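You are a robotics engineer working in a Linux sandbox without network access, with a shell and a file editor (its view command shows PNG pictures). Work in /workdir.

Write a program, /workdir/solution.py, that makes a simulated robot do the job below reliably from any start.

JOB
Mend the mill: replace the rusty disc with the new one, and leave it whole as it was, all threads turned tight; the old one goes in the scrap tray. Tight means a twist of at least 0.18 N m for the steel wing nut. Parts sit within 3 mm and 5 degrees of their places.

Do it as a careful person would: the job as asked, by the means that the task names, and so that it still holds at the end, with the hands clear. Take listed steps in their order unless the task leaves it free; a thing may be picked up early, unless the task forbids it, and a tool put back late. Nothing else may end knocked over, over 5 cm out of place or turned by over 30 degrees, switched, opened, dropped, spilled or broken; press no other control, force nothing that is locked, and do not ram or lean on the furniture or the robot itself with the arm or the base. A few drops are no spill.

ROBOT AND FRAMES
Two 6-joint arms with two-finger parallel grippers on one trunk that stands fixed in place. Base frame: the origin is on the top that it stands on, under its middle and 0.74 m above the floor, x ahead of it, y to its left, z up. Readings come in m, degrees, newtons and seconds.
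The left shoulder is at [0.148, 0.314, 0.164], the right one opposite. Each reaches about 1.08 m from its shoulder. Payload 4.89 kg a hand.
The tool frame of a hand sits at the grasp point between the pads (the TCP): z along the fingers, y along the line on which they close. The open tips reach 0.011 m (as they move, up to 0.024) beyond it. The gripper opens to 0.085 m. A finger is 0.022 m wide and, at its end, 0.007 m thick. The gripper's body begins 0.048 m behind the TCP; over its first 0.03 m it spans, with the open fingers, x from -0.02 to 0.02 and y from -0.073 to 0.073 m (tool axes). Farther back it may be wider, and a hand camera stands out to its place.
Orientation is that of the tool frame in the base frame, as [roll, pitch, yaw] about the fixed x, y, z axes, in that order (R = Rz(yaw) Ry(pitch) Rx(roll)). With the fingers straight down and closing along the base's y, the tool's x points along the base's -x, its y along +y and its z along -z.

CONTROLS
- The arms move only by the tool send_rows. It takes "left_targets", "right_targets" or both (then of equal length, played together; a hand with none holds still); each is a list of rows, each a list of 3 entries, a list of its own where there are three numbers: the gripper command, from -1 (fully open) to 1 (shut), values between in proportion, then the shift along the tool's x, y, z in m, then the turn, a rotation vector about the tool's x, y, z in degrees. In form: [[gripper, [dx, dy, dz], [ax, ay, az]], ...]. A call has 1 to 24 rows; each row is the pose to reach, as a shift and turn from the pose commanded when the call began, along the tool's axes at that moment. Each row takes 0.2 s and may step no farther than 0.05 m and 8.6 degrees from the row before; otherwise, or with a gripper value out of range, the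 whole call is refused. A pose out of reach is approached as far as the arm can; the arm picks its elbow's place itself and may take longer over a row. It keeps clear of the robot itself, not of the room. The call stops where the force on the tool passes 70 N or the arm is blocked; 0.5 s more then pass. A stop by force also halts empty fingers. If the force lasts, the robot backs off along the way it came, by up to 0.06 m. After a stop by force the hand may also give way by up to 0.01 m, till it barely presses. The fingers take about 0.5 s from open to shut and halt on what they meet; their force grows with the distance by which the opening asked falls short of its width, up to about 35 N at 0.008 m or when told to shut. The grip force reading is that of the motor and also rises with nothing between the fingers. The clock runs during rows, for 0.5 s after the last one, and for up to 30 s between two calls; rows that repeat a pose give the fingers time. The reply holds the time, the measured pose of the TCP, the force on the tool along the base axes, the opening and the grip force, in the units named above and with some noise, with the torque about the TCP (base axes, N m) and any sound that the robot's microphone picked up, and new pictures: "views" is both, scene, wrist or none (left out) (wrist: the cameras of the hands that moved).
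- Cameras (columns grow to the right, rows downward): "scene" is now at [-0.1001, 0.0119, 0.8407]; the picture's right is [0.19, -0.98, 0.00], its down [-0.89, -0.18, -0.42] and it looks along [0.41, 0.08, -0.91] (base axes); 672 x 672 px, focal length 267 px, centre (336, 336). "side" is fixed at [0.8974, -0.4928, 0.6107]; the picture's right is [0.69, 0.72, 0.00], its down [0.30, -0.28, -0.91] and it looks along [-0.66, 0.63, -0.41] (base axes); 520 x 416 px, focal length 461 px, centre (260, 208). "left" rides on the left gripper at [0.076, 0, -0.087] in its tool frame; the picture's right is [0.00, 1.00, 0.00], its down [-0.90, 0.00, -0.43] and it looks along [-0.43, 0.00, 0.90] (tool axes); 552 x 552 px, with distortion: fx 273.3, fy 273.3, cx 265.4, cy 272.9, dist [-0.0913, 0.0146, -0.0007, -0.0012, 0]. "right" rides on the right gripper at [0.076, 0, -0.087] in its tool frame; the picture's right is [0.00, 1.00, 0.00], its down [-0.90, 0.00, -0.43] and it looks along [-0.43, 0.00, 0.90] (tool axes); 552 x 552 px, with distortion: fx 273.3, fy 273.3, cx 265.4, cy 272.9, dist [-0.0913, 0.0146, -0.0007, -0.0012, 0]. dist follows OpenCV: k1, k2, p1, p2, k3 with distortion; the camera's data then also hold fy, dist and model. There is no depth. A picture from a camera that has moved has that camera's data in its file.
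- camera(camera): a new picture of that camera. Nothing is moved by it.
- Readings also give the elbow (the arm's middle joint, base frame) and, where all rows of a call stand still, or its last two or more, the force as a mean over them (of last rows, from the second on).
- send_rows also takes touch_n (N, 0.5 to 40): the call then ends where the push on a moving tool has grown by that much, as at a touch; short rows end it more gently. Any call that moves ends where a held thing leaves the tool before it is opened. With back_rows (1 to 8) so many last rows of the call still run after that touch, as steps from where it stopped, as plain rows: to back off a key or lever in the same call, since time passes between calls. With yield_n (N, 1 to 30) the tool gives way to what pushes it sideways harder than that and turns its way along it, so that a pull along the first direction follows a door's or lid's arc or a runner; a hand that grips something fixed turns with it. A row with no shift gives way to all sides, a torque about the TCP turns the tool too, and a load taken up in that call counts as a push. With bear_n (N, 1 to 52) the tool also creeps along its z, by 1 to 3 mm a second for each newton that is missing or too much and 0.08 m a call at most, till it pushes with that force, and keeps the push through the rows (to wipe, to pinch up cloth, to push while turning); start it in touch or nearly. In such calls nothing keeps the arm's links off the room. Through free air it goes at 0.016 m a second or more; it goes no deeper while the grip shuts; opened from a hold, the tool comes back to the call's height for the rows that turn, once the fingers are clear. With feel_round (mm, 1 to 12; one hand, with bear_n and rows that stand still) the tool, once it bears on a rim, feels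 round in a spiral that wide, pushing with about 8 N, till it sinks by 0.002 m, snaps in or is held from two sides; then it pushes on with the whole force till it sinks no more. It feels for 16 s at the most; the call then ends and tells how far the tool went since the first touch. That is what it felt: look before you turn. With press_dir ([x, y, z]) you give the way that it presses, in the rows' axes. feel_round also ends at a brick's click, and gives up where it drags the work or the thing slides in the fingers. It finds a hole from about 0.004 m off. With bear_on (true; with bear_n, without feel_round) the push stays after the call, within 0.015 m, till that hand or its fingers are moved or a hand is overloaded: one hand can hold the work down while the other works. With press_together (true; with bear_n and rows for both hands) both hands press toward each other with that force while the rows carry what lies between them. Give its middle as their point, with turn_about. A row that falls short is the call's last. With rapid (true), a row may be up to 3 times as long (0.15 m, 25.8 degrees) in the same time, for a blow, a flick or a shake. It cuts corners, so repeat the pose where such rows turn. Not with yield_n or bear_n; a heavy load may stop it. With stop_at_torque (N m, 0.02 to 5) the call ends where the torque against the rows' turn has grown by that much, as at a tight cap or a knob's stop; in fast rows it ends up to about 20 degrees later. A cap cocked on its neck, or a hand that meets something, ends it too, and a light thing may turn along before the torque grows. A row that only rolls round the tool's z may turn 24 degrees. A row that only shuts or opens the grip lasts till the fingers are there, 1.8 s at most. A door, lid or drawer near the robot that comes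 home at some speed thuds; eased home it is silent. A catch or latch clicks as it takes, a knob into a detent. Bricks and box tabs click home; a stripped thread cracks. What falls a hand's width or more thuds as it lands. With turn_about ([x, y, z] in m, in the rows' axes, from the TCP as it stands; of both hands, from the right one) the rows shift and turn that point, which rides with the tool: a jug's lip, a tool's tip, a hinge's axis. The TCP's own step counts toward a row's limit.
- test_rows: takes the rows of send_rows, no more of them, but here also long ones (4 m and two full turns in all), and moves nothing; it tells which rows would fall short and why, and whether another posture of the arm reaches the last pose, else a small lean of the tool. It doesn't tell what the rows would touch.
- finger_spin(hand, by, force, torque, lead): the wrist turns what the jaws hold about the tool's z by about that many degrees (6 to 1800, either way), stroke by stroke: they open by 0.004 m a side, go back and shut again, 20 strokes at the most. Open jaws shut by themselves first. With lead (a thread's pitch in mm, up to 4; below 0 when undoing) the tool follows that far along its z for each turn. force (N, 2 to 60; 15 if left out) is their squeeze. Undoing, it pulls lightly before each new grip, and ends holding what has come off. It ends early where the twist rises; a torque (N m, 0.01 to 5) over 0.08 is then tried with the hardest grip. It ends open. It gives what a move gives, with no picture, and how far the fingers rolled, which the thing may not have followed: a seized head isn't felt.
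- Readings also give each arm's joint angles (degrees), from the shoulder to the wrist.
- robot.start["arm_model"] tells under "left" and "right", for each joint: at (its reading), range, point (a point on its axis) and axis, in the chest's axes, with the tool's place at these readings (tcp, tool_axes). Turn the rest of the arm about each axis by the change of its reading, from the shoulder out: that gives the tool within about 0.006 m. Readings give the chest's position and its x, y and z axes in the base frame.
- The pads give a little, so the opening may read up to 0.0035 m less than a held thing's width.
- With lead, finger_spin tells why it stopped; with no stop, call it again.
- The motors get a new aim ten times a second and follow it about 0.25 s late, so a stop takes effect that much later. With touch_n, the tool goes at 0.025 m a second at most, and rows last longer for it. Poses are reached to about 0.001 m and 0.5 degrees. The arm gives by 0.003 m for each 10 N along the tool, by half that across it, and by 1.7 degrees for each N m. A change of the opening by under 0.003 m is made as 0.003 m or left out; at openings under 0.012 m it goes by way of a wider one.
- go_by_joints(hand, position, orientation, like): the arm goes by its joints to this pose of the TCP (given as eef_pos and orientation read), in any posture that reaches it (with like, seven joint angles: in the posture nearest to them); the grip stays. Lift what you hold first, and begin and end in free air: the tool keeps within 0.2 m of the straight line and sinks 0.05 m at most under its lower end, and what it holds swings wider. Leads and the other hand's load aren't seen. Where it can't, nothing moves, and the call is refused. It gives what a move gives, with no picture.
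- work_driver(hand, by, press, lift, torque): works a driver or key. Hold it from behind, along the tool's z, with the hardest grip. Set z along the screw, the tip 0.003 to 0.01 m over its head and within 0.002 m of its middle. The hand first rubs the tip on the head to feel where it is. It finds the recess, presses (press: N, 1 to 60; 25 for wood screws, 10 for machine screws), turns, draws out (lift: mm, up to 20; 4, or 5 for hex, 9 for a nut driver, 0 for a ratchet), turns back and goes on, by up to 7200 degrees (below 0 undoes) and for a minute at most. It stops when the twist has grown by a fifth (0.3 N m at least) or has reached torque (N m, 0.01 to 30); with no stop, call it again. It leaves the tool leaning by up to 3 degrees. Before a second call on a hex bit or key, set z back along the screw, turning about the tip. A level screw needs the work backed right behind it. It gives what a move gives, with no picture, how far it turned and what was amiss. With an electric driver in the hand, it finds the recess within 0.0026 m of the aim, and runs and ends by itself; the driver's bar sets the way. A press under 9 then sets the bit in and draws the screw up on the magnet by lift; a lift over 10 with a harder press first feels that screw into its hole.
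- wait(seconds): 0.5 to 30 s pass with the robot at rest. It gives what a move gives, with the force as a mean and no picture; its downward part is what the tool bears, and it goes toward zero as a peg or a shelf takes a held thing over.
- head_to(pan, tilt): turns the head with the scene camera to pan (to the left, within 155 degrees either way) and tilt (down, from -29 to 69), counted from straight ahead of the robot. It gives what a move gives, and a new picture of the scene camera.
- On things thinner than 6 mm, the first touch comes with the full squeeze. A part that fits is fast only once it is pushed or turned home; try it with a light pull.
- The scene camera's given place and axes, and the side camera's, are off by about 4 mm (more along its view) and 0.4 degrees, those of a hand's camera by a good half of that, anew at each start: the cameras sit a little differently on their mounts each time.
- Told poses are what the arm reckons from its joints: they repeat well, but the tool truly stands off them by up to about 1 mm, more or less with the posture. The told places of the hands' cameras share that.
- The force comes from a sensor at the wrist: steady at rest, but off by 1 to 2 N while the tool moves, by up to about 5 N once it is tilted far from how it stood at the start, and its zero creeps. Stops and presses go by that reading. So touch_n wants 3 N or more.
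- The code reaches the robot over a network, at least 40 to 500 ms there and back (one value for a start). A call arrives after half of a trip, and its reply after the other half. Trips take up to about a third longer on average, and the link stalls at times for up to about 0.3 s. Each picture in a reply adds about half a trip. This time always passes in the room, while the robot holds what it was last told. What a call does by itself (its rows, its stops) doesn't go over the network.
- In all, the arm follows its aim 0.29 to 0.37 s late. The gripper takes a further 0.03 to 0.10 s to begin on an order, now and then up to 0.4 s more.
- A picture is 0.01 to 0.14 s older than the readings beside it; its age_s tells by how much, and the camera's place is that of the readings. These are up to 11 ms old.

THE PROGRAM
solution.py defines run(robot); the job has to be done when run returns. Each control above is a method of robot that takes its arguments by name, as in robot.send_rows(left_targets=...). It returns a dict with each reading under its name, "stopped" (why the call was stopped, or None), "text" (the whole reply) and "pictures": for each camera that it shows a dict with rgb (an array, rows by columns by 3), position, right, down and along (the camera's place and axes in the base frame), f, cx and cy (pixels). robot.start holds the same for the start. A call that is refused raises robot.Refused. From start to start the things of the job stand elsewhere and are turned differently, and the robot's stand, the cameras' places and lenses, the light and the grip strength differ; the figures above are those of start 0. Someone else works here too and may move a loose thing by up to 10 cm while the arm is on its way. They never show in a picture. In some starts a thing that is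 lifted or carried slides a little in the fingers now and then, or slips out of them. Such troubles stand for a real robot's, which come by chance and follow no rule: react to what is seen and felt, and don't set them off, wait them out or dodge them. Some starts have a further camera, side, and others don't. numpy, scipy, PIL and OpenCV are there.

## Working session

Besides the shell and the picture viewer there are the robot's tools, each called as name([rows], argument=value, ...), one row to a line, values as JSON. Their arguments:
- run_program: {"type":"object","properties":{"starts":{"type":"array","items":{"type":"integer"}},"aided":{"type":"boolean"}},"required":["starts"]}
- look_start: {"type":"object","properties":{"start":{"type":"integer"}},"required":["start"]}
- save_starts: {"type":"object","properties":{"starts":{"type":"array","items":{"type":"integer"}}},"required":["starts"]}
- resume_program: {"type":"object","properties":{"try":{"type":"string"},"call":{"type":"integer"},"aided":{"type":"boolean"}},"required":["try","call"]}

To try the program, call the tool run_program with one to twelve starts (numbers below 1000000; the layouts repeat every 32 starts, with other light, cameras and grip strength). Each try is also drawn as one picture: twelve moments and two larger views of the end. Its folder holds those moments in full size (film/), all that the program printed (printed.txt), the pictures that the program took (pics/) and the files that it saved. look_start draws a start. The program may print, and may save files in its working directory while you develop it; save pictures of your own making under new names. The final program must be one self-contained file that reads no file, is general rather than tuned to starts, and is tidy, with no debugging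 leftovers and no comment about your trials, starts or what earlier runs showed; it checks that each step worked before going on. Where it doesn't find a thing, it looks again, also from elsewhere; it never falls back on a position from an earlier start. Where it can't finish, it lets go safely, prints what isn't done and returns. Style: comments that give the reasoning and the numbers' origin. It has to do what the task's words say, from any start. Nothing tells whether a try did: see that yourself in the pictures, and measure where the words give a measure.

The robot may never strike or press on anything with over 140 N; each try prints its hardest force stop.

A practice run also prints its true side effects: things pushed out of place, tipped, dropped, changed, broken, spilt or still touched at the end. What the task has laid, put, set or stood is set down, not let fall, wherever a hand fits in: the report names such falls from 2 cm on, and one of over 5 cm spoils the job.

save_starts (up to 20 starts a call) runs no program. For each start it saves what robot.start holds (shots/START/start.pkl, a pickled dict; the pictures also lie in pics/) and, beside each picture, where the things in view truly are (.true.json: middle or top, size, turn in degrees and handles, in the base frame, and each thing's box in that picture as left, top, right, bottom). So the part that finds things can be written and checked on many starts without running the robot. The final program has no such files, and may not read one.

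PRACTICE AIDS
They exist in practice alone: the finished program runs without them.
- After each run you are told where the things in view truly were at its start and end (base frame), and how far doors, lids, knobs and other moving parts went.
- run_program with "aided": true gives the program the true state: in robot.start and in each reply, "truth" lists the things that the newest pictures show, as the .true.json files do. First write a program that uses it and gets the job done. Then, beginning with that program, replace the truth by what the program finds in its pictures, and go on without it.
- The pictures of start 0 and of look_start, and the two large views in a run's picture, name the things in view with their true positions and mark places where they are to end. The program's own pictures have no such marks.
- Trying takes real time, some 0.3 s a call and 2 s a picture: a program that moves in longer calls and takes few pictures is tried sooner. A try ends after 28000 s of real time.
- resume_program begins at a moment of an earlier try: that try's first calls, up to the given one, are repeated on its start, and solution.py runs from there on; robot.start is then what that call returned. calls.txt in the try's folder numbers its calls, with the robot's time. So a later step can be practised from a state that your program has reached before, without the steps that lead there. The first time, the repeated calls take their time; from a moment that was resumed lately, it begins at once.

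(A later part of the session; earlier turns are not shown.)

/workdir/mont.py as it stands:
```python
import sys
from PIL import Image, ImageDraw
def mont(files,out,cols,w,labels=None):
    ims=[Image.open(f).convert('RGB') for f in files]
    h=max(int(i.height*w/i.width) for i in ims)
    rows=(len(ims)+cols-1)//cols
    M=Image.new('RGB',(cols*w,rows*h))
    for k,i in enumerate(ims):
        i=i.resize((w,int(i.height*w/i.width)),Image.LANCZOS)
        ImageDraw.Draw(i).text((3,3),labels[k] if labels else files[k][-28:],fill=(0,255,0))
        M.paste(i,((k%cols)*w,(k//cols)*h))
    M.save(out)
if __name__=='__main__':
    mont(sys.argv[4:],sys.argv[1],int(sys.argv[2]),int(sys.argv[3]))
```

```bash
cd /workdir; cat > lib0.py <<'E'
import numpy as np, time, json, pickle
from scipy.spatial.transform import Rotation as Rot
np.set_printoptions(precision=4,suppress=True,linewidth=200)
def frame(z,x):
    z=np.array(z,float);z/=np.linalg.norm(z);x=np.array(x,float);x-=z*(x@z);x/=np.linalg.norm(x)
    return np.column_stack([x,np.cross(z,x),z])
def rpy(R): return Rot.from_matrix(R).as_euler('xyz',degrees=True).tolist()
def rv(v): return Rot.from_rotvec(np.radians(np.array(v,float))).as_matrix()
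class H:
    def __init__(s,robot,hand):
        s.r=robot;s.h=hand;s.g=-1.0;s.sync(robot.start)
    def sync(s,d):
        s.d=d;s.p=np.array(d[s.h+'_eef_pos'],float);s.R=Rot.from_euler('xyz',d[s.h+'_orientation'],degrees=True).as_matrix()
    def row(s,p,R,g=None):
        return [float(s.g if g is None else g),(s.R.T@(np.array(p)-s.p)).tolist(),np.degrees(Rot.from_matrix(s.R.T@R).as_rotvec()).tolist()]
    def test(s,*poses):
        return s.r.test_rows(**{s.h+'_targets':[s.row(p,R) for p,R in poses]})
    def go(s,p,R=None,g=None,step=0.03,ang=8,**kw):
        p=np.array(p,float);R=s.R if R is None else R
        if g is not None: s.g=g
        w=Rot.from_matrix(s.R.T@R).as_rotvec()
        n=max(1,int(np.ceil(np.linalg.norm(p-s.p)/step)),int(np.ceil(np.degrees(np.linalg.norm(w))/ang)))
        P=[(s.p+(p-s.p)*i/n,s.R@Rot.from_rotvec(w*i/n).as_matrix()) for i in range(1,n+1)]
        while P:
            c,P=P[:24],P[24:]
            k=dict(kw)
            if P: k.pop('views',None)
            d=s.r.send_rows(**{s.h+'_targets':[s.row(a,b) for a,b in c]},**k)
            s.d=d
            if d['stopped']:
                print('STOPPED',d['stopped']);s.sync(d);return d
            s.p,s.R=c[-1]
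        e=np.linalg.norm(np.array(d[s.h+'_eef_pos'])-s.p)
        if e>0.003: print('SHORT',e,d['text'])
        return d
    def joints(s,p,R,like=None):
        kw={} if like is None else {'like':list(map(float,like))}
        d=s.r.go_by_joints(hand=s.h,position=list(map(float,p)),orientation=rpy(R),**kw)
        s.sync(d);return d
    def show(s,tag=''):
        d=s.d;h=s.h
        print(tag,'t',d['time_s'],'p',d[h+'_eef_pos'],d[h+'_orientation'],'F',d[h+'_wrist_force'],'T',d[h+'_ft_torque'],'w',d[h+'_width'],d[h+'_grasp_force'],'q',d[h+'_joint angles'],d['stopped'])
E
cat > e1.py <<'E'
def run(robot):
    r=H(robot,'right')
    Rf=frame([1,0,0],[0,0,1])
    Rd=frame([0,0,-1],[-1,0,0])
    for p in ([0.066,-0.06,0.125],[0.0,0,0.125],[-0.03,0,0.125],[-0.06,0,0.4]):
        try: print(p,'down',r.test((p,Rd))['text'])
        except Exception as e: print(e)
    d=r.joints([0.0,-0.16,0.30],Rf);print(d['text'])
    for p in ([0.0,-0.16,0.125],[0.066,-0.16,0.125],[0.066,-0.11,0.125],[0.066,-0.06,0.125],[0.066,-0.04,0.125],[0.066,-0.01,0.125],[0.066,0.04,0.125],[0.066,0.06,0.125],[0.02,0,0.125]):
        print(p,r.test((p,Rf))['text'])
    robot.camera(camera='right');robot.camera(camera='scene');robot.camera(camera='side')
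E
cat lib0.py e1.py > solution.py
```

```text
(no output)
```

run_program(starts=[7], aided=true)

```text
start 7: the program ran to its end; ended at 4 s after 17 calls; force stops 0; side effects: none; picture: runs/005_start7/film.png
truly, at the start (base frame, m): new disc middle [0.175, -0.233, 0.021], turned -48.0 degrees; mill yoke middle [0.092, 0.0, 0.124], turned 180.0 degrees; steel wing nut middle [0.066, -0.06, 0.125], turned 177.0 degrees; steel wing nut middle [0.066, 0.06, 0.125], turned 177.0 degrees; rusty disc middle [0.108, 0.0, 0.124], turned 0.0 degrees; nix scrap top [0.063, 0.211, 0.004], turned -77.0 degrees; leaflet middle [0.355, 0.242, 0.133], turned -105.0 degrees; hand mill crank middle [0.315, -0.001, 0.053], turned to 0.0 degrees (shut 0.0, open 360.0)
truly, at the end (base frame, m): new disc middle [0.175, -0.233, 0.021], turned -48.0 degrees; mill yoke middle [0.092, 0.0, 0.124], turned 180.0 degrees; steel wing nut middle [0.066, -0.06, 0.125], turned 177.0 degrees; steel wing nut middle [0.066, 0.06, 0.125], turned 177.0 degrees; rusty disc middle [0.108, 0.0, 0.124], turned 0.0 degrees; nix scrap top [0.063, 0.211, 0.004], turned -77.0 degrees; leaflet middle [0.355, 0.242, 0.133], turned -105.0 degrees; hand mill crank middle [0.315, -0.001, 0.053], turned to 0.0 degrees (shut 0.0, open 360.0)
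truly, parts that move: hand mill crank turns from 0 (shut) to 360 (open) degrees: 0 at the start, 0 to 0 on the way, 0 at the end
th the tool turned by [-21.0, 21.0, 0.0] degrees about the base axes)
solution.py:50: UserWarning: Gimbal lock detected. Setting third angle to zero since it is not possible to uniquely determine all angles.
  d=r.joints([0.0,-0.16,0.30],Rf);print(d['text'])
time_s: 3.6
left_eef_pos: [0.4565, 0.1302, 0.4087]
left_orientation: [180.0, -0.1, -180.0]
left_wrist_force: [-0.1, 0.0, 0.1]
left_ft_torque: [0.0, -0.01, 0.0]
left_width: 0.0853
left_grasp_force: 0.0
left_joint angles: [20.3, -1.9, 0.0, 82.9, 80.9, 90.0, 20.3]
left_elbow: [0.0441, 0.4182, 0.589]
right_eef_pos: [0.0002, -0.1601, 0.2993]
right_orientation: [-32.4, -89.8, -147.6]
right_wrist_force: [-2.2, -0.1, -2.7]
right_ft_torque: [0.02, -0.35, -0.02]
right_width: 0.0853
right_grasp_force: 0.0
right_joint angles: [119.6, 4.3, 0.0, 114.5, 28.5, 150.4, 0.4]
right_elbow: [0.0379, -0.3959, 0.5879]
chest position: [0.0, -0.0002, 0.164]
chest axes: [[1.0, 0.0, 0.0], [0.0, 1.0, 0.0], [0.0, 0.0, 1.0]]
[0.0, -0.16, 0.125] every row is in reach
[0.066, -0.16, 0.125] every row is in reach
[0.066, -0.11, 0.125] right hand would fall short: row 1 (row 1: the arm would meet the robot's body; short by 0.029 m and 0.0 degrees; no clear posture reaches the last pose from here; it does with the tool turned by [0.0, 15.0, 0.0] degrees about the base axes)
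[0.066, -0.06, 0.125] right hand would fall short: row 1 (row 1: the arm would meet the robot's body; short by 0.127 m and 0.0 degrees; no clear posture reaches the last pose from here)
[0.066, -0.04, 0.125] right hand would fall short: row 1 (row 1: the arm would meet the robot's body; short by 0.148 m and 0.0 degrees; no clear posture reaches the last pose from here)
[0.066, -0.01, 0.125] right hand would fall short: row 1 (row 1: the arm would meet the robot's body; short by 0.175 m and 0.0 degrees; no clear posture reaches the last pose from here)
[0.066, 0.04, 0.125] right hand would fall short: row 1 (row 1: the arm would meet the robot's body; short by 0.218 m and 0.0 degrees; no clear posture reaches the last pose from here)
[0.066, 0.06, 0.125] right hand would fall short: row 1 (row 1: the arm would meet the robot's body; short by 0.234 m and 0.0 degrees; no clear posture reaches the last pose from here)
[0.02, 0, 0.125] right hand would fall short: row 1 (row 1: the arm would meet the robot's body; short by 0.159 m and 0.0 degrees; no clear posture reaches the last pose from here; it does with the tool turned by [0.0, 0.0, 30.0] degrees about the base axes)
```

```bash
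cd /workdir; ls -R runs/005_start7 | head -40; head -5 runs/005_start7/printed.txt; cat runs/005_start7/calls.txt | cut -c1-200; python3 mont.py v/a.png 3 640 runs/005_start7/pics/0*[1-9]_*.png
```

```text
runs/005_start7:
calls.txt
film
film.png
pics
printed.txt
solution.py

runs/005_start7/film:
00_0s.png
01_0s.png
02_0s.png
03_4s.png
04_4s.png
05_4s.png
06_4s.png
07_4s.png
08_4s.png
09_4s.png
10_4s.png
11_4s.png

runs/005_start7/pics:
000_left.json
000_left.png
000_right.json
000_right.png
000_scene.json
000_scene.png
000_side.json
000_side.png
015_right.json
015_right.png
016_scene.json
016_scene.png
017_side.json
017_side.png
[0.066, -0.06, 0.125] down every row is in reach
[0.0, 0, 0.125] down right hand would fall short: row 1 (row 1: the arm would meet the robot's body; short by 0.074 m and 0.0 degrees; no clear posture reaches the last pose from here; it does with the tool turned by [-21.0, 21.0, 0.0] degrees about the base axes)
[-0.03, 0, 0.125] down right hand would fall short: row 1 (row 1: the arm would meet the robot's body; short by 0.077 m and 0.0 degrees; no clear posture reaches the last pose from here)
[-0.06, 0, 0.4] down right hand would fall short: row 1 (row 1: the arm would meet the robot's body; short by 0.072 m and 0.0 degrees; no clear posture reaches the last pose from here; it does with the tool turned by [-21.0, 21.0, 0.0] degrees about the base axes)
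solution.py:50: UserWarning: Gimbal lock detected. Setting third angle to zero since it is not possible to uniquely determine all angles.
1 0.1 s test_rows
2 0.1 s test_rows
3 0.2 s test_rows
4 0.2 s test_rows
5 3.6 s go_by_joints
6 3.7 s test_rows
7 3.7 s test_rows
8 3.8 s test_rows
9 3.9 s test_rows
10 3.9 s test_rows
11 4.0 s test_rows
12 4.0 s test_rows
13 4.1 s test_rows
14 4.1 s test_rows
15 4.2 s camera
16 4.3 s camera
17 4.4 s camera
```

View /workdir/v/a.png

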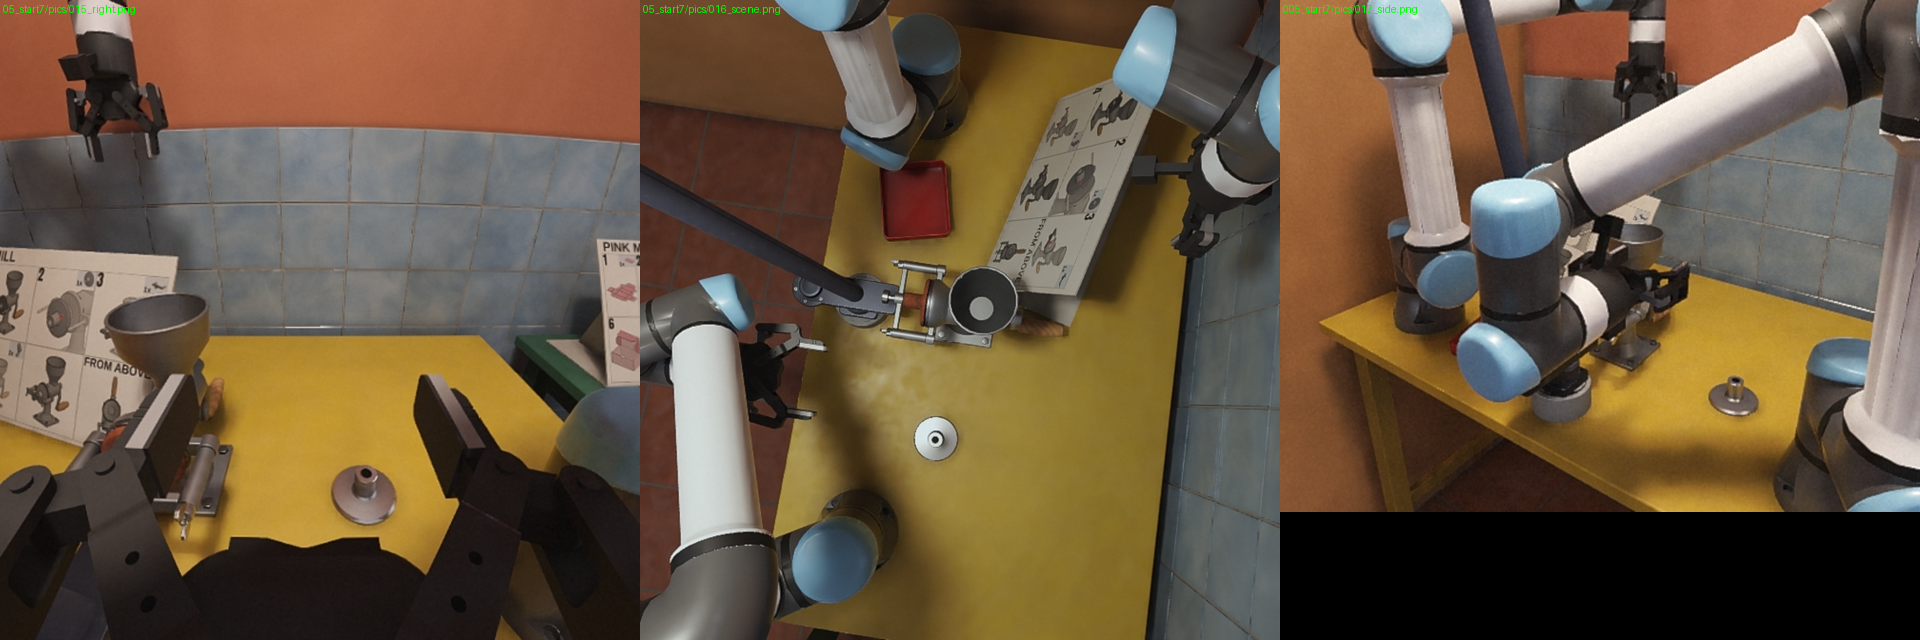

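```bash
cd /workdir; cat >> lib0.py <<'E'
import warnings; warnings.filterwarnings('ignore')
CAMP=np.array([0.076,0,-0.087]); CAMR=np.array([[0,1,0],[-0.9028,0,-0.43],[-0.43,0,0.9028]]).T
def campose(pos,target,up):
    """tool pose for a camera at pos looking at target, picture's up towards 'up'"""
    a=np.array(target,float)-pos;a/=np.linalg.norm(a);d=-np.array(up,float);d-=a*(d@a);d/=np.linalg.norm(d)
    Rc=np.column_stack([np.cross(d,a),d,a]);R=Rc@CAMR.T
    u,_,vt=np.linalg.svd(R);R=u@vt
    return np.array(pos)-R@CAMP,R
E
cat > e2.py <<'E'
def run(robot):
    r=H(robot,'right')
    # fingers down, camera on the +x side / -x side
    Rd=frame([0,0,-1],[1,0,0])
    r.joints([0.3,0.1,0.35],frame([0,0,-1],[0,1,0]));r.show()
    r.joints([0.3,0.1,0.30],frame([-1,0,-1],[0,0,1]));r.show()
    for p,z in (([0.19,0.1,0.17],[-1,0,-1]),([0.19,0.1,0.10],[-1,0,0.0]),([0.17,0.04,0.10],[-1,0,0.0]),([0.17,0.04,0.125],[-1,0,0.0]),([0.17,0.16,0.125],[-1,0,0.0]),([0.17,0.16,0.16],[-1,0,-1.0]),([0.15,0.16,0.16],[-0.5,0,-1.0]),([0.15,0.1,0.18],[-0.5,0,-1.0]),([0.15,0.04,0.16],[-0.5,0,-1.0])):
        R=frame(z,[0,0,1])
        print(r.test((p,R))['text'])
        r.go(p,R);r.go(p,R,views='wrist');r.show()
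    r.go([0.2,0.04,0.2])
    for p,z,x in (([0.17,0.04,0.18],[0,0,-1],[1,0,0]),([0.11,0.1,0.2],[0,0,-1],[1,0,0]),([0.11,0.04,0.165],[0,0,-1],[1,0,0]),([0.2,0.04,0.2],[-1,0,-1],[0,0,1]),([0.16,0.02,0.11],[-1,0.8,0],[0,0,1])):
        R=frame(z,x)
        t=r.test((p,R))['text'];print(t)
        if 'short' in t: continue
        r.go(p,R);r.go(p,R,views='wrist');r.show()
E
cat lib0.py e2.py > solution.py
```

```text
(no output)
```

run_program(starts=[0])

```text
start 0: the program ran to its end; ended at 60 s after 45 calls; force stops 0; side effects: none; picture: runs/006_start0/film.png
truly, at the start (base frame, m): new disc middle [0.135, 0.173, 0.021], turned -25.0 degrees; mill yoke middle [0.108, 0.1, 0.124], turned 0.0 degrees; steel wing nut middle [0.134, 0.16, 0.125], turned -3.0 degrees; steel wing nut middle [0.134, 0.04, 0.125], turned -3.0 degrees; rusty disc middle [0.092, 0.1, 0.124], turned 180.0 degrees; nix scrap top [0.145, -0.12, 0.004], turned 87.0 degrees
truly, at the end (base frame, m): new disc middle [0.135, 0.173, 0.021], turned -25.0 degrees; mill yoke middle [0.108, 0.1, 0.124], turned 0.0 degrees; steel wing nut middle [0.134, 0.16, 0.125], turned -3.0 degrees; steel wing nut middle [0.134, 0.04, 0.125], turned -3.0 degrees; rusty disc middle [0.092, 0.1, 0.124], turned 180.0 degrees; nix scrap top [0.145, -0.12, 0.004], turned 87.0 degrees; scrap tray middle [0.145, -0.12, 0.015], turned 87.0 degrees; hand mill crank middle [-0.115, 0.101, 0.053], turned to 0.0 degrees (shut 0.0, open 360.0); leaflet middle [-0.204, -0.198, 0.133], turned 94.0 degrees
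truly, parts that move: hand mill crank turns from 0 (shut) to 360 (open) degrees: 0 at the start, 0 to 0 on the way, 0 at the end
.8, 179.6]
right_wrist_force: [2.4, -3.3, 0.5]
right_ft_torque: [0.19, 0.05, -0.49]
right_width: 0.0851
right_grasp_force: 0.2
right_joint angles: [37.2, 24.7, 0.0, 91.3, 58.9, 57.4, 19.4]
right_elbow: [0.197, -0.3071, 0.5501]
right joints allow a turn about the tool's z of: [150.0, -190.0]
chest position: [-0.0001, 0.0001, 0.1639]
chest axes: [[1.0, 0.0, 0.0], [0.0, 1.0, 0.0], [0.0, 0.0, 1.0]]
head pan, tilt: [11.2, 65.1]
SHORT 0.033223786659560633 time_s: 56.0
left_eef_pos: [0.4557, 0.5727, 0.429]
left_orientation: [180.0, -0.1, 180.0]
left_wrist_force: [0.0, 0.1, -0.2]
left_mean force: [0.06, 0.1, -0.02]
left_ft_torque: [-0.01, 0.0, 0.0]
left_width: 0.0851
left_grasp_force: 0.0
left_joint angles: [-39.5, -10.7, 0.0, 87.5, 76.7, 90.0, -39.5]
left_elbow: [0.0038, 0.3642, 0.582]
right_eef_pos: [0.2286, 0.0405, 0.1831]
right_orientation: [-179.9, -62.7, 179.8]
right_wrist_force: [2.5, -3.0, 0.7]
right_mean force: [2.42, -3.06, 0.57]
right_ft_torque: [0.16, 0.04, -0.46]
right_width: 0.0851
right_grasp_force: 0.0
right_joint angles: [37.3, 24.7, 0.0, 91.4, 59.0, 57.4, 19.3]
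right_elbow: [0.197, -0.3071, 0.5501]
right joints allow a turn about the tool's z of: [150.0, -190.0]
chest position: [-0.0001, 0.0001, 0.1639]
chest axes: [[1.0, 0.0, 0.0], [0.0, 1.0, 0.0], [0.0, 0.0, 1.0]]
head pan, tilt: [11.2, 65.1]
 t 56.0 p [0.2286, 0.0405, 0.1831] [-179.9, -62.7, 179.8] F [2.5, -3.0, 0.7] T [0.16, 0.04, -0.46] w 0.0851 0.0 q [37.3, 24.7, 0.0, 91.4, 59.0, 57.4, 19.3] None
every row is in reach
SHORT 0.0030886890422960876 time_s: 58.9
left_eef_pos: [0.4557, 0.5727, 0.4291]
left_orientation: [180.0, -0.1, 180.0]
left_wrist_force: [0.1, 0.1, -0.5]
left_ft_torque: [-0.01, 0.01, 0.01]
left_width: 0.0851
left_grasp_force: 0.1
left_joint angles: [-39.5, -10.7, 0.0, 87.5, 76.7, 90.0, -39.5]
left_elbow: [0.0029, 0.364, 0.582]
right_eef_pos: [0.1629, 0.0208, 0.1093]
right_orientation: [-39.3, -72.3, 0.5]
right_wrist_force: [3.5, -4.3, -0.2]
right_ft_torque: [-0.13, -0.1, -0.29]
right_width: 0.0851
right_grasp_force: 0.0
right_joint angles: [26.3, 39.2, 0.0, 115.9, 33.8, 27.0, -17.0]
right_elbow: [0.2981, -0.295, 0.4929]
right joints allow a turn about the tool's z of: [190.0, -150.0]
chest position: [-0.0001, 0.0001, 0.1639]
chest axes: [[1.0, 0.0, 0.0], [0.0, 1.0, 0.0], [0.0, 0.0, 1.0]]
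head pan, tilt: [11.2, 65.1]
 t 60.0 p [0.1627, 0.0209, 0.1094] [-39.2, -72.2, 0.5] F [3.7, -4.5, -0.2] T [-0.16, -0.11, -0.3] w 0.0851 0.0 q [26.4, 39.2, 0.0, 115.8, 33.8, 27.1, -17.0] None
```

```bash
cd /workdir; R=$(ls -d runs/* | tail -1); echo $R; cut -c1-250 $R/printed.txt; python3 mont.py v/a.png 4 500 $(ls $R/pics/*_right.png | tail -n +2)
```

```text
runs/006_start0
 t 3.0 p [0.2996, 0.1004, 0.3496] [-179.8, 0.0, 90.0] F [0.6, -0.1, -0.4] T [0.03, 0.07, 0.01] w 0.0851 0.0 q [51.7, 8.9, 0.0, 80.0, 88.7, 89.8, 141.7] None
 t 6.2 p [0.3002, 0.0998, 0.3] [-179.9, -44.8, 180.0] F [1.3, -2.2, 0.7] T [0.21, 0.01, -0.25] w 0.0851 0.1 q [40.1, 24.7, 0.0, 67.9, 55.3, 63.1, 30.8] None
every row is in reach
 t 9.7 p [0.1898, 0.1002, 0.1705] [179.7, -45.1, -179.7] F [1.5, -2.0, 0.5] T [0.18, 0.07, -0.24] w 0.0851 0.1 q [47.0, 20.3, 0.0, 94.5, 80.5, 58.7, 36.9] None
every row is in reach
 t 13.3 p [0.1895, 0.1003, 0.1005] [39.8, -89.8, -40.1] F [4.7, -5.0, 0.6] T [0.0, -0.11, -0.82] w 0.0851 0.0 q [42.3, 48.6, 0.0, 80.1, 38.5, 47.4, -0.3] None
every row is in reach
 t 16.4 p [0.1689, 0.0408, 0.1001] [40.1, -89.8, -40.4] F [4.9, -4.6, 0.5] T [-0.01, -0.1, -0.79] w 0.0851 0.0 q [39.2, 42.5, 0.0, 92.7, 45.0, 50.5, -0.3] None
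every row is in reach
 t 18.9 p [0.1692, 0.0409, 0.1256] [40.8, -89.8, -41.1] F [5.0, -4.6, 0.3] T [-0.02, -0.07, -0.79] w 0.0851 0.0 q [39.2, 40.1, 0.0, 92.3, 42.2, 50.5, -0.3] None
every row is in reach
 t 22.1 p [0.1695, 0.1604, 0.1257] [41.3, -89.8, -41.6] F [4.6, -4.7, 0.5] T [-0.01, -0.09, -0.79] w 0.0851 0.1 q [47.3, 51.1, 0.0, 70.6, 31.4, 42.4, -0.4] None
every row is in reach
 t 25.8 p [0.1691, 0.1604, 0.1606] [179.9, -45.4, -179.8] F [1.4, -1.5, 0.1] T [0.13, 0.09, -0.2] w 0.0851 0.0 q [52.2, 26.4, 0.0, 87.9, 82.4, 55.8, 41.9] None
right hand would fall short: row 1 (row 1: the arm would meet the other arm; short by 0.019 m and 17.0 degrees; no clear posture reaches the last pose from here; it does with the tool turned by [13.0, 0.0, -7.0] degrees about the base axes)
SHORT 0.019021040980976844 time_s: 27.3
left_eef_pos: [0.4557, 0.5727, 0.429]
left_orientation: [180.0, -0.1, 180.0]
left_wrist_force: [-0.1, 0.1, -0.1]
left_ft_torque: [-0.02, -0.01, 0.01]
left_width: 0.0851
left_grasp_force: 0.0
left_joint angles: [-39.5, -10.7, 0.0, 87.5, 76.7, 90.0, -39.5]
left_elbow: [0.0039, 0.364, 0.5819]
right_eef_pos: [0.169, 0.1604, 0.1608]
right_orientation: [179.6, -44.4, -179.6]
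right_wrist_force: [1.5, -1.5, 0.4]
right_ft_torque: [0.14, 0.08, -0.19]
right_width: 0.0851
right_grasp_force: 0.0
right_joint angles: [52.3, 26.0, 0.0, 88.3, 83.5, 56.3, 42.5]
right_elbow: [0.1678, -0.268, 0.5459]
right hand out of reach, approached as far as the arm can: row 1 (row 1: the arm would meet the other arm; short by 0.006 m and 5.0 degrees)
right joints allow a turn about the tool's z of: [130.0, 0.0]
chest position: [-0.0001, 0.0001, 0.1639]
chest axes: [[1.0, 0.0, 0.0], [0.0, 1.0, 0.0], [0.0, 0.0, 1.0]]
head pan, tilt: [11.2, 65.1]
SHORT 0.018921152184790437 time_s: 28.4
left_eef_pos: [0.4557, 0.5727, 0.429]
left_orientation: [180.0, -0.1, 180.0]
left_wrist_force: [0.1, 0.3, -0.2]
left_mean force: [0.06, 0.04, -0.07]
left_ft_torque: [-0.03, 0.03, 0.0]
left_width: 0.0851
left_grasp_force: 0.1
left_joint angles: [-39.5, -10.7, 0.0, 87.5, 76.7, 90.0, -39.5]
left_elbow: [0.0039, 0.364, 0.5819]
right_eef_pos: [0.1689, 0.1604, 0.1608]
right_orientation: [179.6, -44.4, -179.6]
right_wrist_force: [1.3, -1.5, 0.4]
right_mean force: [1.33, -1.45, 0.48]
right_ft_torque: [0.13, 0.04, -0.2]
right_width: 0.0851
right_grasp_force: 0.1
right_joint angles: [52.3, 26.0, 0.0, 88.3, 83.5, 56.3, 42.5]
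right_elbow: [0.1678, -0.268, 0.5459]
right joints allow a turn about the tool's z of: [130.0, 0.0]
chest position: [-0.0001, 0.0001, 0.1639]
chest axes: [[1.0, 0.0, 0.0], [0.0, 1.0, 0.0], [0.0, 0.0, 1.0]]
head pan, tilt: [11.2, 65.1]
 t 28.4 p [0.1689, 0.1604, 0.1608] [179.6, -44.4, -179.6] F [1.3, -1.5, 0.4] T [0.13, 0.04, -0.2] w 0.0851 0.1 q [52.3, 26.0, 0.0, 88.3, 83.5, 56.3, 42.5] None
every row is in reach
SHORT 0.024510201957552283 time_s: 30.3
left_eef_pos: [0.4557, 0.5726, 0.429]
left_orientation: [180.0, -0.1, 180.0]
left_wrist_force: [0.0, 0.1, 0.0]
left_ft_torque: [-0.01, 0.0, 0.01]
left_width: 0.0851
left_grasp_force: 0.0
left_joint angles: [-39.5, -10.7, 0.0, 87.5, 76.7, 90.0, -39.5]
left_elbow: [0.0039, 0.364, 0.5819]
right_eef_pos: [0.1745, 0.1005, 0.1795]
right_orientation: [179.8, -44.3, 180.0]
right_wrist_force: [1.2, -1.5, 0.4]
right_ft_torque: [0.13, 0.05, -0.19]
right_width: 0.0851
right_grasp_force: 0.0
right_joint angles: [48.3, 18.5, 0.0, 95.6, 81.2, 58.4, 38.8]
right_elbow: [0.1439, -0.3152, 0.567]
right joints allow a turn about the tool's z of: [130.0, -210.0]
chest position: [-0.0001, 0.0001, 0.1639]
chest axes: [[1.0, 0.0, 0.0], [0.0, 1.0, 0.0], [0.0, 0.0, 1.0]]
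head pan, tilt: [11.2, 65.1]
SHORT 0.02431748342242677 time_s: 31.4
left_eef_pos: [0.4557, 0.5727, 0.429]
left_orientation: [180.0, -0.1, 180.0]
left_wrist_force: [0.2, 0.1, -0.1]
left_mean force: [0.03, 0.04, -0.01]
left_ft_torque: [-0.01, 0.03, 0.0]
left_width: 0.0851
left_grasp_force: 0.1
left_joint angles: [-39.5, -10.7, 0.0, 87.5, 76.7, 90.0, -39.5]
left_elbow: [0.0039, 0.364, 0.5819]
right_eef_pos: [0.1743, 0.1007, 0.1794]
right_orientation: [-180.0, -44.3, 180.0]
right_wrist_force: [1.3, -1.6, 0.3]
right_mean force: [1.17, -1.61, 0.37]
right_ft_torque: [0.14, 0.07, -0.2]
right_width: 0.0851
right_grasp_force: 0.0
right_joint angles: [48.4, 18.6, 0.0, 95.5, 81.1, 58.5, 38.8]
right_elbow: [0.1452, -0.3141, 0.567]
right joints allow a turn about the tool's z of: [130.0, -210.0]
chest position: [-0.0001, 0.0001, 0.1639]
chest axes: [[1.0, 0.0, 0.0], [0.0, 1.0, 0.0], [0.0, 0.0, 1.0]]
head pan, tilt: [11.2, 65.1]
 t 31.4 p [0.1743, 0.1007, 0.1794] [-180.0, -44.3, 180.0] F [1.3, -1.6, 0.3] T [0.14, 0.07, -0.2] w 0.0851 0.0 q [48.4, 18.6, 0.0, 95.5, 81.1, 58.5, 38.8] None
every row is in reach
SHORT 0.01802359564570845 time_s: 33.3
left_eef_pos: [0.4557, 0.5726, 0.429]
left_orientation: [180.0, -0.1, 180.0]
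left_wrist_force: [-0.2, -0.2, 0.0]
left_ft_torque: [0.03, -0.03, 0.01]
left_width: 0.0851
left_grasp_force: 0.1
left_joint angles: [-39.5, -10.7, 0.0, 87.5, 76.7, 90.0, -39.5]
left_elbow: [0.0039, 0.364, 0.5819]
right_eef_pos: [0.168, 0.0409, 0.1602]
right_orientation: [179.8, -44.4, 180.0]
right_wrist_force: [1.2, -1.5, 0.3]
right_ft_torque: [0.14, 0.05, -0.19]
right_width: 0.0851
right_grasp_force: 0.1
right_joint angles: [44.5, 12.8, 0.0, 105.9, 83.9, 60.5, 35.1]
right_elbow: [0.122, -0.349, 0.5779]
right joints allow a turn about the tool's z of: [140.0, -210.0]
chest position: [-0.0001, 0.0001, 0.1639]
chest axes: [[1.0, 0.0, 0.0], [0.0, 1.0, 0.0], [0.0, 0.0, 1.0]]
head pan, tilt: [11.2, 65.1]
SHORT 0.018128706517564902 time_s: 34.5
left_eef_pos: [0.4557, 0.5727, 0.429]
left_orientation: [180.0, -0.1, 180.0]
left_wrist_force: [0.1, -0.1, 0.0]
left_mean force: [0.01, 0.06, -0.02]
left_ft_torque: [0.01, 0.01, 0.01]
left_width: 0.0851
left_grasp_force: 0.2
left_joint angles: [-39.5, -10.7, 0.0, 87.5, 76.7, 90.0, -39.5]
left_elbow: [0.0039, 0.364, 0.5819]
right_eef_pos: [0.1681, 0.041, 0.1602]
right_orientation: [180.0, -44.3, 180.0]
right_wrist_force: [1.4, -1.2, 0.3]
right_mean force: [1.38, -1.36, 0.33]
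right_ft_torque: [0.12, 0.07, -0.17]
right_width: 0.0851
right_grasp_force: 0.0
right_joint angles: [44.5, 12.9, 0.0, 105.8, 83.8, 60.6, 35.2]
right_elbow: [0.122, -0.349, 0.5779]
right joints allow a turn about the tool's z of: [140.0, -210.0]
chest position: [-0.0001, 0.0001, 0.1639]
chest axes: [[1.0, 0.0, 0.0], [0.0, 1.0, 0.0], [0.0, 0.0, 1.0]]
head pan, tilt: [11.2, 65.1]
 t 34.5 p [0.1681, 0.041, 0.1602] [180.0, -44.3, 180.0] F [1.4, -1.2, 0.3] T [0.12, 0.07, -0.17] w 0.0851 0.0 q [44.5, 12.9, 0.0, 105.8, 83.8, 60.6, 35.2] None
SHORT 0.03258726745218138 time_s: 36.1
left_eef_pos: [0.4557, 0.5727, 0.4291]
left_orientation: [180.0, -0.1, 180.0]
left_wrist_force: [0.2, 0.0, -0.2]
left_ft_torque: [-0.01, 0.03, 0.0]
left_width: 0.0851
left_grasp_force: 0.1
left_joint angles: [-39.5, -10.7, 0.0, 87.5, 76.7, 90.0, -39.5]
left_elbow: [0.003, 0.3641, 0.582]
right_eef_pos: [0.2278, 0.0403, 0.183]
right_orientation: [179.9, -44.3, 180.0]
right_wrist_force: [1.3, -1.6, 0.4]
right_ft_torque: [0.14, 0.07, -0.2]
right_width: 0.0851
right_grasp_force: 0.0
right_joint angles: [40.2, 15.7, 0.0, 97.9, 77.0, 63.1, 31.2]
right_elbow: [0.1429, -0.34, 0.573]
right joints allow a turn about the tool's z of: [140.0, -200.0]
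chest position: [-0.0001, 0.0001, 0.1639]
chest axes: [[1.0, 0.0, 0.0], [0.0, 1.0, 0.0], [0.0, 0.0, 1.0]]
head pan, tilt: [11.2, 65.1]
every row is in reach
SHORT 0.024698178070456923 time_s: 41.9
left_eef_pos: [0.4557, 0.5727, 0.429]
left_orientation: [180.0, -0.1, 180.0]
left_wrist_force: [0.1, 0.3, 0.1]
left_ft_torque: [-0.05, 0.01, 0.0]
left_width: 0.0851
left_grasp_force: 0.1
left_joint angles: [-39.5, -10.7, 0.0, 87.5, 76.7, 90.0, -39.5]
left_elbow: [0.0041, 0.3638, 0.582]
right_eef_pos: [0.1938, 0.04, 0.1734]
right_orientation: [-180.0, 17.8, 0.0]
right_wrist_force: [0.3, -0.6, 0.1]
right_ft_torque: [0.08, 0.01, -0.04]
right_width: 0.0851
right_grasp_force: 0.1
right_joint angles: [50.3, 4.4, 0.0, 110.3, 103.1, 76.4, -131.0]
right_elbow: [0.075, -0.3898, 0.588]
right joints allow a turn about the tool's z of: [300.0, -40.0]
chest position: [-0.0001, 0.0001, 0.1639]
chest axes: [[1.0, 0.0, 0.0], [0.0, 1.0, 0.0], [0.0, 0.0, 1.0]]
head pan, tilt: [11.2, 65.1]
SHORT 0.0246020324363659 time_s: 43.0
left_eef_pos: [0.4557, 0.5726, 0.429]
left_orientation: [180.0, -0.1, 180.0]
left_wrist_force: [0.2, 0.1, -0.1]
left_mean force: [0.02, 0.07, -0.03]
left_ft_torque: [-0.02, 0.03, 0.0]
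left_width: 0.0851
left_grasp_force: 0.1
left_joint angles: [-39.5, -10.7, 0.0, 87.5, 76.7, 90.0, -39.5]
left_elbow: [0.0031, 0.3641, 0.582]
right_eef_pos: [0.1937, 0.0399, 0.1734]
right_orientation: [-180.0, 17.8, 0.0]
right_wrist_force: [-0.1, -0.6, 0.1]
right_mean force: [0.19, -0.59, 0.14]
right_ft_torque: [0.07, -0.03, -0.03]
right_width: 0.0851
right_grasp_force: 0.2
right_joint angles: [50.3, 4.4, 0.0, 110.3, 103.1, 76.3, -131.0]
right_elbow: [0.0749, -0.3908, 0.5881]
right joints allow a turn about the tool's z of: [300.0, -40.0]
chest position: [-0.0001, 0.0001, 0.1639]
chest axes: [[1.0, 0.0, 0.0], [0.0, 1.0, 0.0], [0.0, 0.0, 1.0]]
head pan, tilt: [11.2, 65.1]
 t 43.0 p [0.1937, 0.0399, 0.1734] [-180.0, 17.8, 0.0] F [-0.1, -0.6, 0.1] T [0.07, -0.03, -0.03] w 0.0851 0.2 q [50.3, 4.4, 0.0, 110.3, 103.1, 76.3, -131.0] None
every row is in reach
SHORT 0.034248065638806516 time_s: 44.9
left_eef_pos: [0.4557, 0.5728, 0.429]
left_orientation: [180.0, -0.1, 180.0]
left_wrist_force: [0.0, 0.1, -0.2]
left_ft_torque: [-0.01, 0.0, 0.0]
left_width: 0.0851
left_grasp_force: 0.0
left_joint angles: [-39.5, -10.7, 0.0, 87.5, 76.7, 90.0, -39.5]
left_elbow: [0.0038, 0.3642, 0.582]
right_eef_pos: [0.1425, 0.1002, 0.2108]
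right_orientation: [179.9, 17.7, -0.1]
right_wrist_force: [0.3, -0.2, 0.0]
right_ft_torque: [0.04, 0.01, -0.02]
right_width: 0.0851
right_grasp_force: 0.0
right_joint angles: [59.0, 7.7, 0.0, 101.2, 99.6, 74.9, -122.2]
right_elbow: [0.083, -0.3668, 0.5849]
right joints allow a turn about the tool's z of: [290.0, -50.0]
chest position: [-0.0001, 0.0001, 0.1639]
chest axes: [[1.0, 0.0, 0.0], [0.0, 1.0, 0.0], [0.0, 0.0, 1.0]]
head pan, tilt: [11.2, 65.1]
SHORT 0.034406104109590774 time_s: 46.0
left_eef_pos: [0.4557, 0.5727, 0.429]
left_orientation: [180.0, -0.1, 180.0]
left_wrist_force: [0.5, 0.1, -0.1]
left_mean force: [-0.01, 0.1, -0.04]
left_ft_torque: [-0.01, 0.08, -0.01]
left_width: 0.0851
left_grasp_force: 0.0
left_joint angles: [-39.5, -10.7, 0.0, 87.5, 76.7, 90.0, -39.5]
left_elbow: [0.0038, 0.3642, 0.582]
right_eef_pos: [0.1427, 0.1, 0.2107]
right_orientation: [-180.0, 17.8, 0.0]
right_wrist_force: [0.5, -0.2, 0.2]
right_mean force: [0.52, -0.28, 0.19]
right_ft_torque: [0.02, 0.05, -0.02]
right_width: 0.0851
right_grasp_force: 0.1
right_joint angles: [58.9, 7.7, 0.0, 101.3, 99.6, 74.8, -122.3]
right_elbow: [0.083, -0.3681, 0.585]
right joints allow a turn about the tool's z of: [290.0, -50.0]
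chest position: [-0.0001, 0.0001, 0.1639]
chest axes: [[1.0, 0.0, 0.0], [0.0, 1.0, 0.0], [0.0, 0.0, 1.0]]
head pan, tilt: [11.2, 65.1]
 t 46.0 p [0.1427, 0.1, 0.2107] [-180.0, 17.8, 0.0] F [0.5, -0.2, 0.2] T [0.02, 0.05, -0.02] w 0.0851 0.1 q [58.9, 7.7, 0.0, 101.3, 99.6, 74.8, -122.3] None
every row is in reach
SHORT 0.025000199999200015 time_s: 47.9
left_eef_pos: [0.4557, 0.5726, 0.429]
left_orientation: [180.0, -0.1, 180.0]
left_wrist_force: [-0.1, 0.4, 0.0]
left_ft_torque: [-0.05, -0.01, 0.01]
left_width: 0.0851
left_grasp_force: 0.0
left_joint angles: [-39.5, -10.7, 0.0, 87.5, 76.7, 90.0, -39.5]
left_elbow: [0.0038, 0.3642, 0.582]
right_eef_pos: [0.1317, 0.0406, 0.1774]
right_orientation: [-179.8, 17.9, 0.0]
right_wrist_force: [0.4, -0.1, 0.1]
right_ft_torque: [-0.01, 0.01, -0.02]
right_width: 0.0851
right_grasp_force: 0.1
right_joint angles: [56.3, 1.2, 0.0, 113.5, 104.7, 75.1, -125.0]
right_elbow: [0.0592, -0.409, 0.589]
right joints allow a turn about the tool's z of: [300.0, -50.0]
chest position: [-0.0001, 0.0001, 0.1639]
chest axes: [[1.0, 0.0, 0.0], [0.0, 1.0, 0.0], [0.0, 0.0, 1.0]]
head pan, tilt: [11.2, 65.1]
SHORT 0.024953356487655134 time_s: 49.0
left_eef_pos: [0.4557, 0.5727, 0.429]
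left_orientation: [180.0, -0.1, 180.0]
left_wrist_force: [-0.1, 0.5, 0.2]
left_mean force: [0.03, 0.14, 0.01]
left_ft_torque: [-0.08, 0.0, 0.0]
left_width: 0.0851
left_grasp_force: 0.2
left_joint angles: [-39.5, -10.7, 0.0, 87.5, 76.7, 90.0, -39.5]
left_elbow: [0.0038, 0.3642, 0.582]
right_eef_pos: [0.1317, 0.0407, 0.1773]
right_orientation: [-180.0, 17.8, 0.0]
right_wrist_force: [0.3, 0.0, 0.0]
right_mean force: [0.37, 0.01, 0.07]
right_ft_torque: [0.0, 0.02, -0.01]
right_width: 0.0851
right_grasp_force: 0.1
right_joint angles: [56.3, 1.3, 0.0, 113.4, 104.6, 75.2, -124.9]
right_elbow: [0.059, -0.4081, 0.5889]
right joints allow a turn about the tool's z of: [300.0, -50.0]
chest position: [-0.0001, 0.0001, 0.1639]
chest axes: [[1.0, 0.0, 0.0], [0.0, 1.0, 0.0], [0.0, 0.0, 1.0]]
head pan, tilt: [11.2, 65.1]
 t 49.0 p [0.1317, 0.0407, 0.1773] [-180.0, 17.8, 0.0] F [0.3, 0.0, 0.0] T [0.0, 0.02, -0.01] w 0.0851 0.1 q [56.3, 1.3, 0.0, 113.4, 104.6, 75.2, -124.9] None
every row is in reach
SHORT 0.03310876017008186 time_s: 54.9
left_eef_pos: [0.4557, 0.5727, 0.429]
left_orientation: [180.0, -0.1, 180.0]
left_wrist_force: [0.1, 0.4, -0.1]
left_ft_torque: [-0.05, 0.02, 0.0]
left_width: 0.0851
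left_grasp_force: 0.0
left_joint angles: [-39.5, -10.7, 0.0, 87.5, 76.7, 90.0, -39.5]
left_elbow: [0.0038, 0.3642, 0.582]
right_eef_pos: [0.2287, 0.0405, 0.1835]
right_orientation: [-179.7, -62.8, 179.6]
right_wrist_force: [2.4, -3.3, 0.5]
right_ft_torque: [0.19, 0.05, -0.49]
right_width: 0.0851
right_grasp_force: 0.2
right_joint angles: [37.2, 24.7, 0.0, 91.3, 58.9, 57.4, 19.4]
right_elbow: [0.197, -0.3071, 0.5501]
right joints allow a turn about the tool's z of: [150.0, -190.0]
chest position: [-0.0001, 0.0001, 0.1639]
chest axes: [[1.0, 0.0, 0.0], [0.0, 1.0, 0.0], [0.0, 0.0, 1.0]]
head pan, tilt: [11.2, 65.1]
SHORT 0.033223786659560633 time_s: 56.0
left_eef_pos: [0.4557, 0.5727, 0.429]
left_orientation: [180.0, -0.1, 180.0]
left_wrist_force: [0.0, 0.1, -0.2]
left_mean force: [0.06, 0.1, -0.02]
left_ft_torque: [-0.01, 0.0, 0.0]
left_width: 0.0851
left_grasp_force: 0.0
left_joint angles: [-39.5, -10.7, 0.0, 87.5, 76.7, 90.0, -39.5]
left_elbow: [0.0038, 0.3642, 0.582]
right_eef_pos: [0.2286, 0.0405, 0.1831]
right_orientation: [-179.9, -62.7, 179.8]
right_wrist_force: [2.5, -3.0, 0.7]
right_mean force: [2.42, -3.06, 0.57]
right_ft_torque: [0.16, 0.04, -0.46]
right_width: 0.0851
right_grasp_force: 0.0
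right_joint angles: [37.3, 24.7, 0.0, 91.4, 59.0, 57.4, 19.3]
right_elbow: [0.197, -0.3071, 0.5501]
right joints allow a turn about the tool's z of: [150.0, -190.0]
chest position: [-0.0001, 0.0001, 0.1639]
chest axes: [[1.0, 0.0, 0.0], [0.0, 1.0, 0.0], [0.0, 0.0, 1.0]]
head pan, tilt: [11.2, 65.1]
 t 56.0 p [0.2286, 0.0405, 0.1831] [-179.9, -62.7, 179.8] F [2.5, -3.0, 0.7] T [0.16, 0.04, -0.46] w 0.0851 0.0 q [37.3, 24.7, 0.0, 91.4, 59.0, 57.4, 19.3] None
every row is in reach
SHORT 0.0030886890422960876 time_s: 58.9
left_eef_pos: [0.4557, 0.5727, 0.4291]
left_orientation: [180.0, -0.1, 180.0]
left_wrist_force: [0.1, 0.1, -0.5]
left_ft_torque: [-0.01, 0.01, 0.01]
left_width: 0.0851
left_grasp_force: 0.1
left_joint angles: [-39.5, -10.7, 0.0, 87.5, 76.7, 90.0, -39.5]
left_elbow: [0.0029, 0.364, 0.582]
right_eef_pos: [0.1629, 0.0208, 0.1093]
right_orientation: [-39.3, -72.3, 0.5]
right_wrist_force: [3.5, -4.3, -0.2]
right_ft_torque: [-0.13, -0.1, -0.29]
right_width: 0.0851
right_grasp_force: 0.0
right_joint angles: [26.3, 39.2, 0.0, 115.9, 33.8, 27.0, -17.0]
right_elbow: [0.2981, -0.295, 0.4929]
right joints allow a turn about the tool's z of: [190.0, -150.0]
chest position: [-0.0001, 0.0001, 0.1639]
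chest axes: [[1.0, 0.0, 0.0], [0.0, 1.0, 0.0], [0.0, 0.0, 1.0]]
head pan, tilt: [11.2, 65.1]
 t 60.0 p [0.1627, 0.0209, 0.1094] [-39.2, -72.2, 0.5] F [3.7, -4.5, -0.2] T [-0.16, -0.11, -0.3] w 0.0851 0.0 q [26.4, 39.2, 0.0, 115.8, 33.8, 27.1, -17.0] None
```

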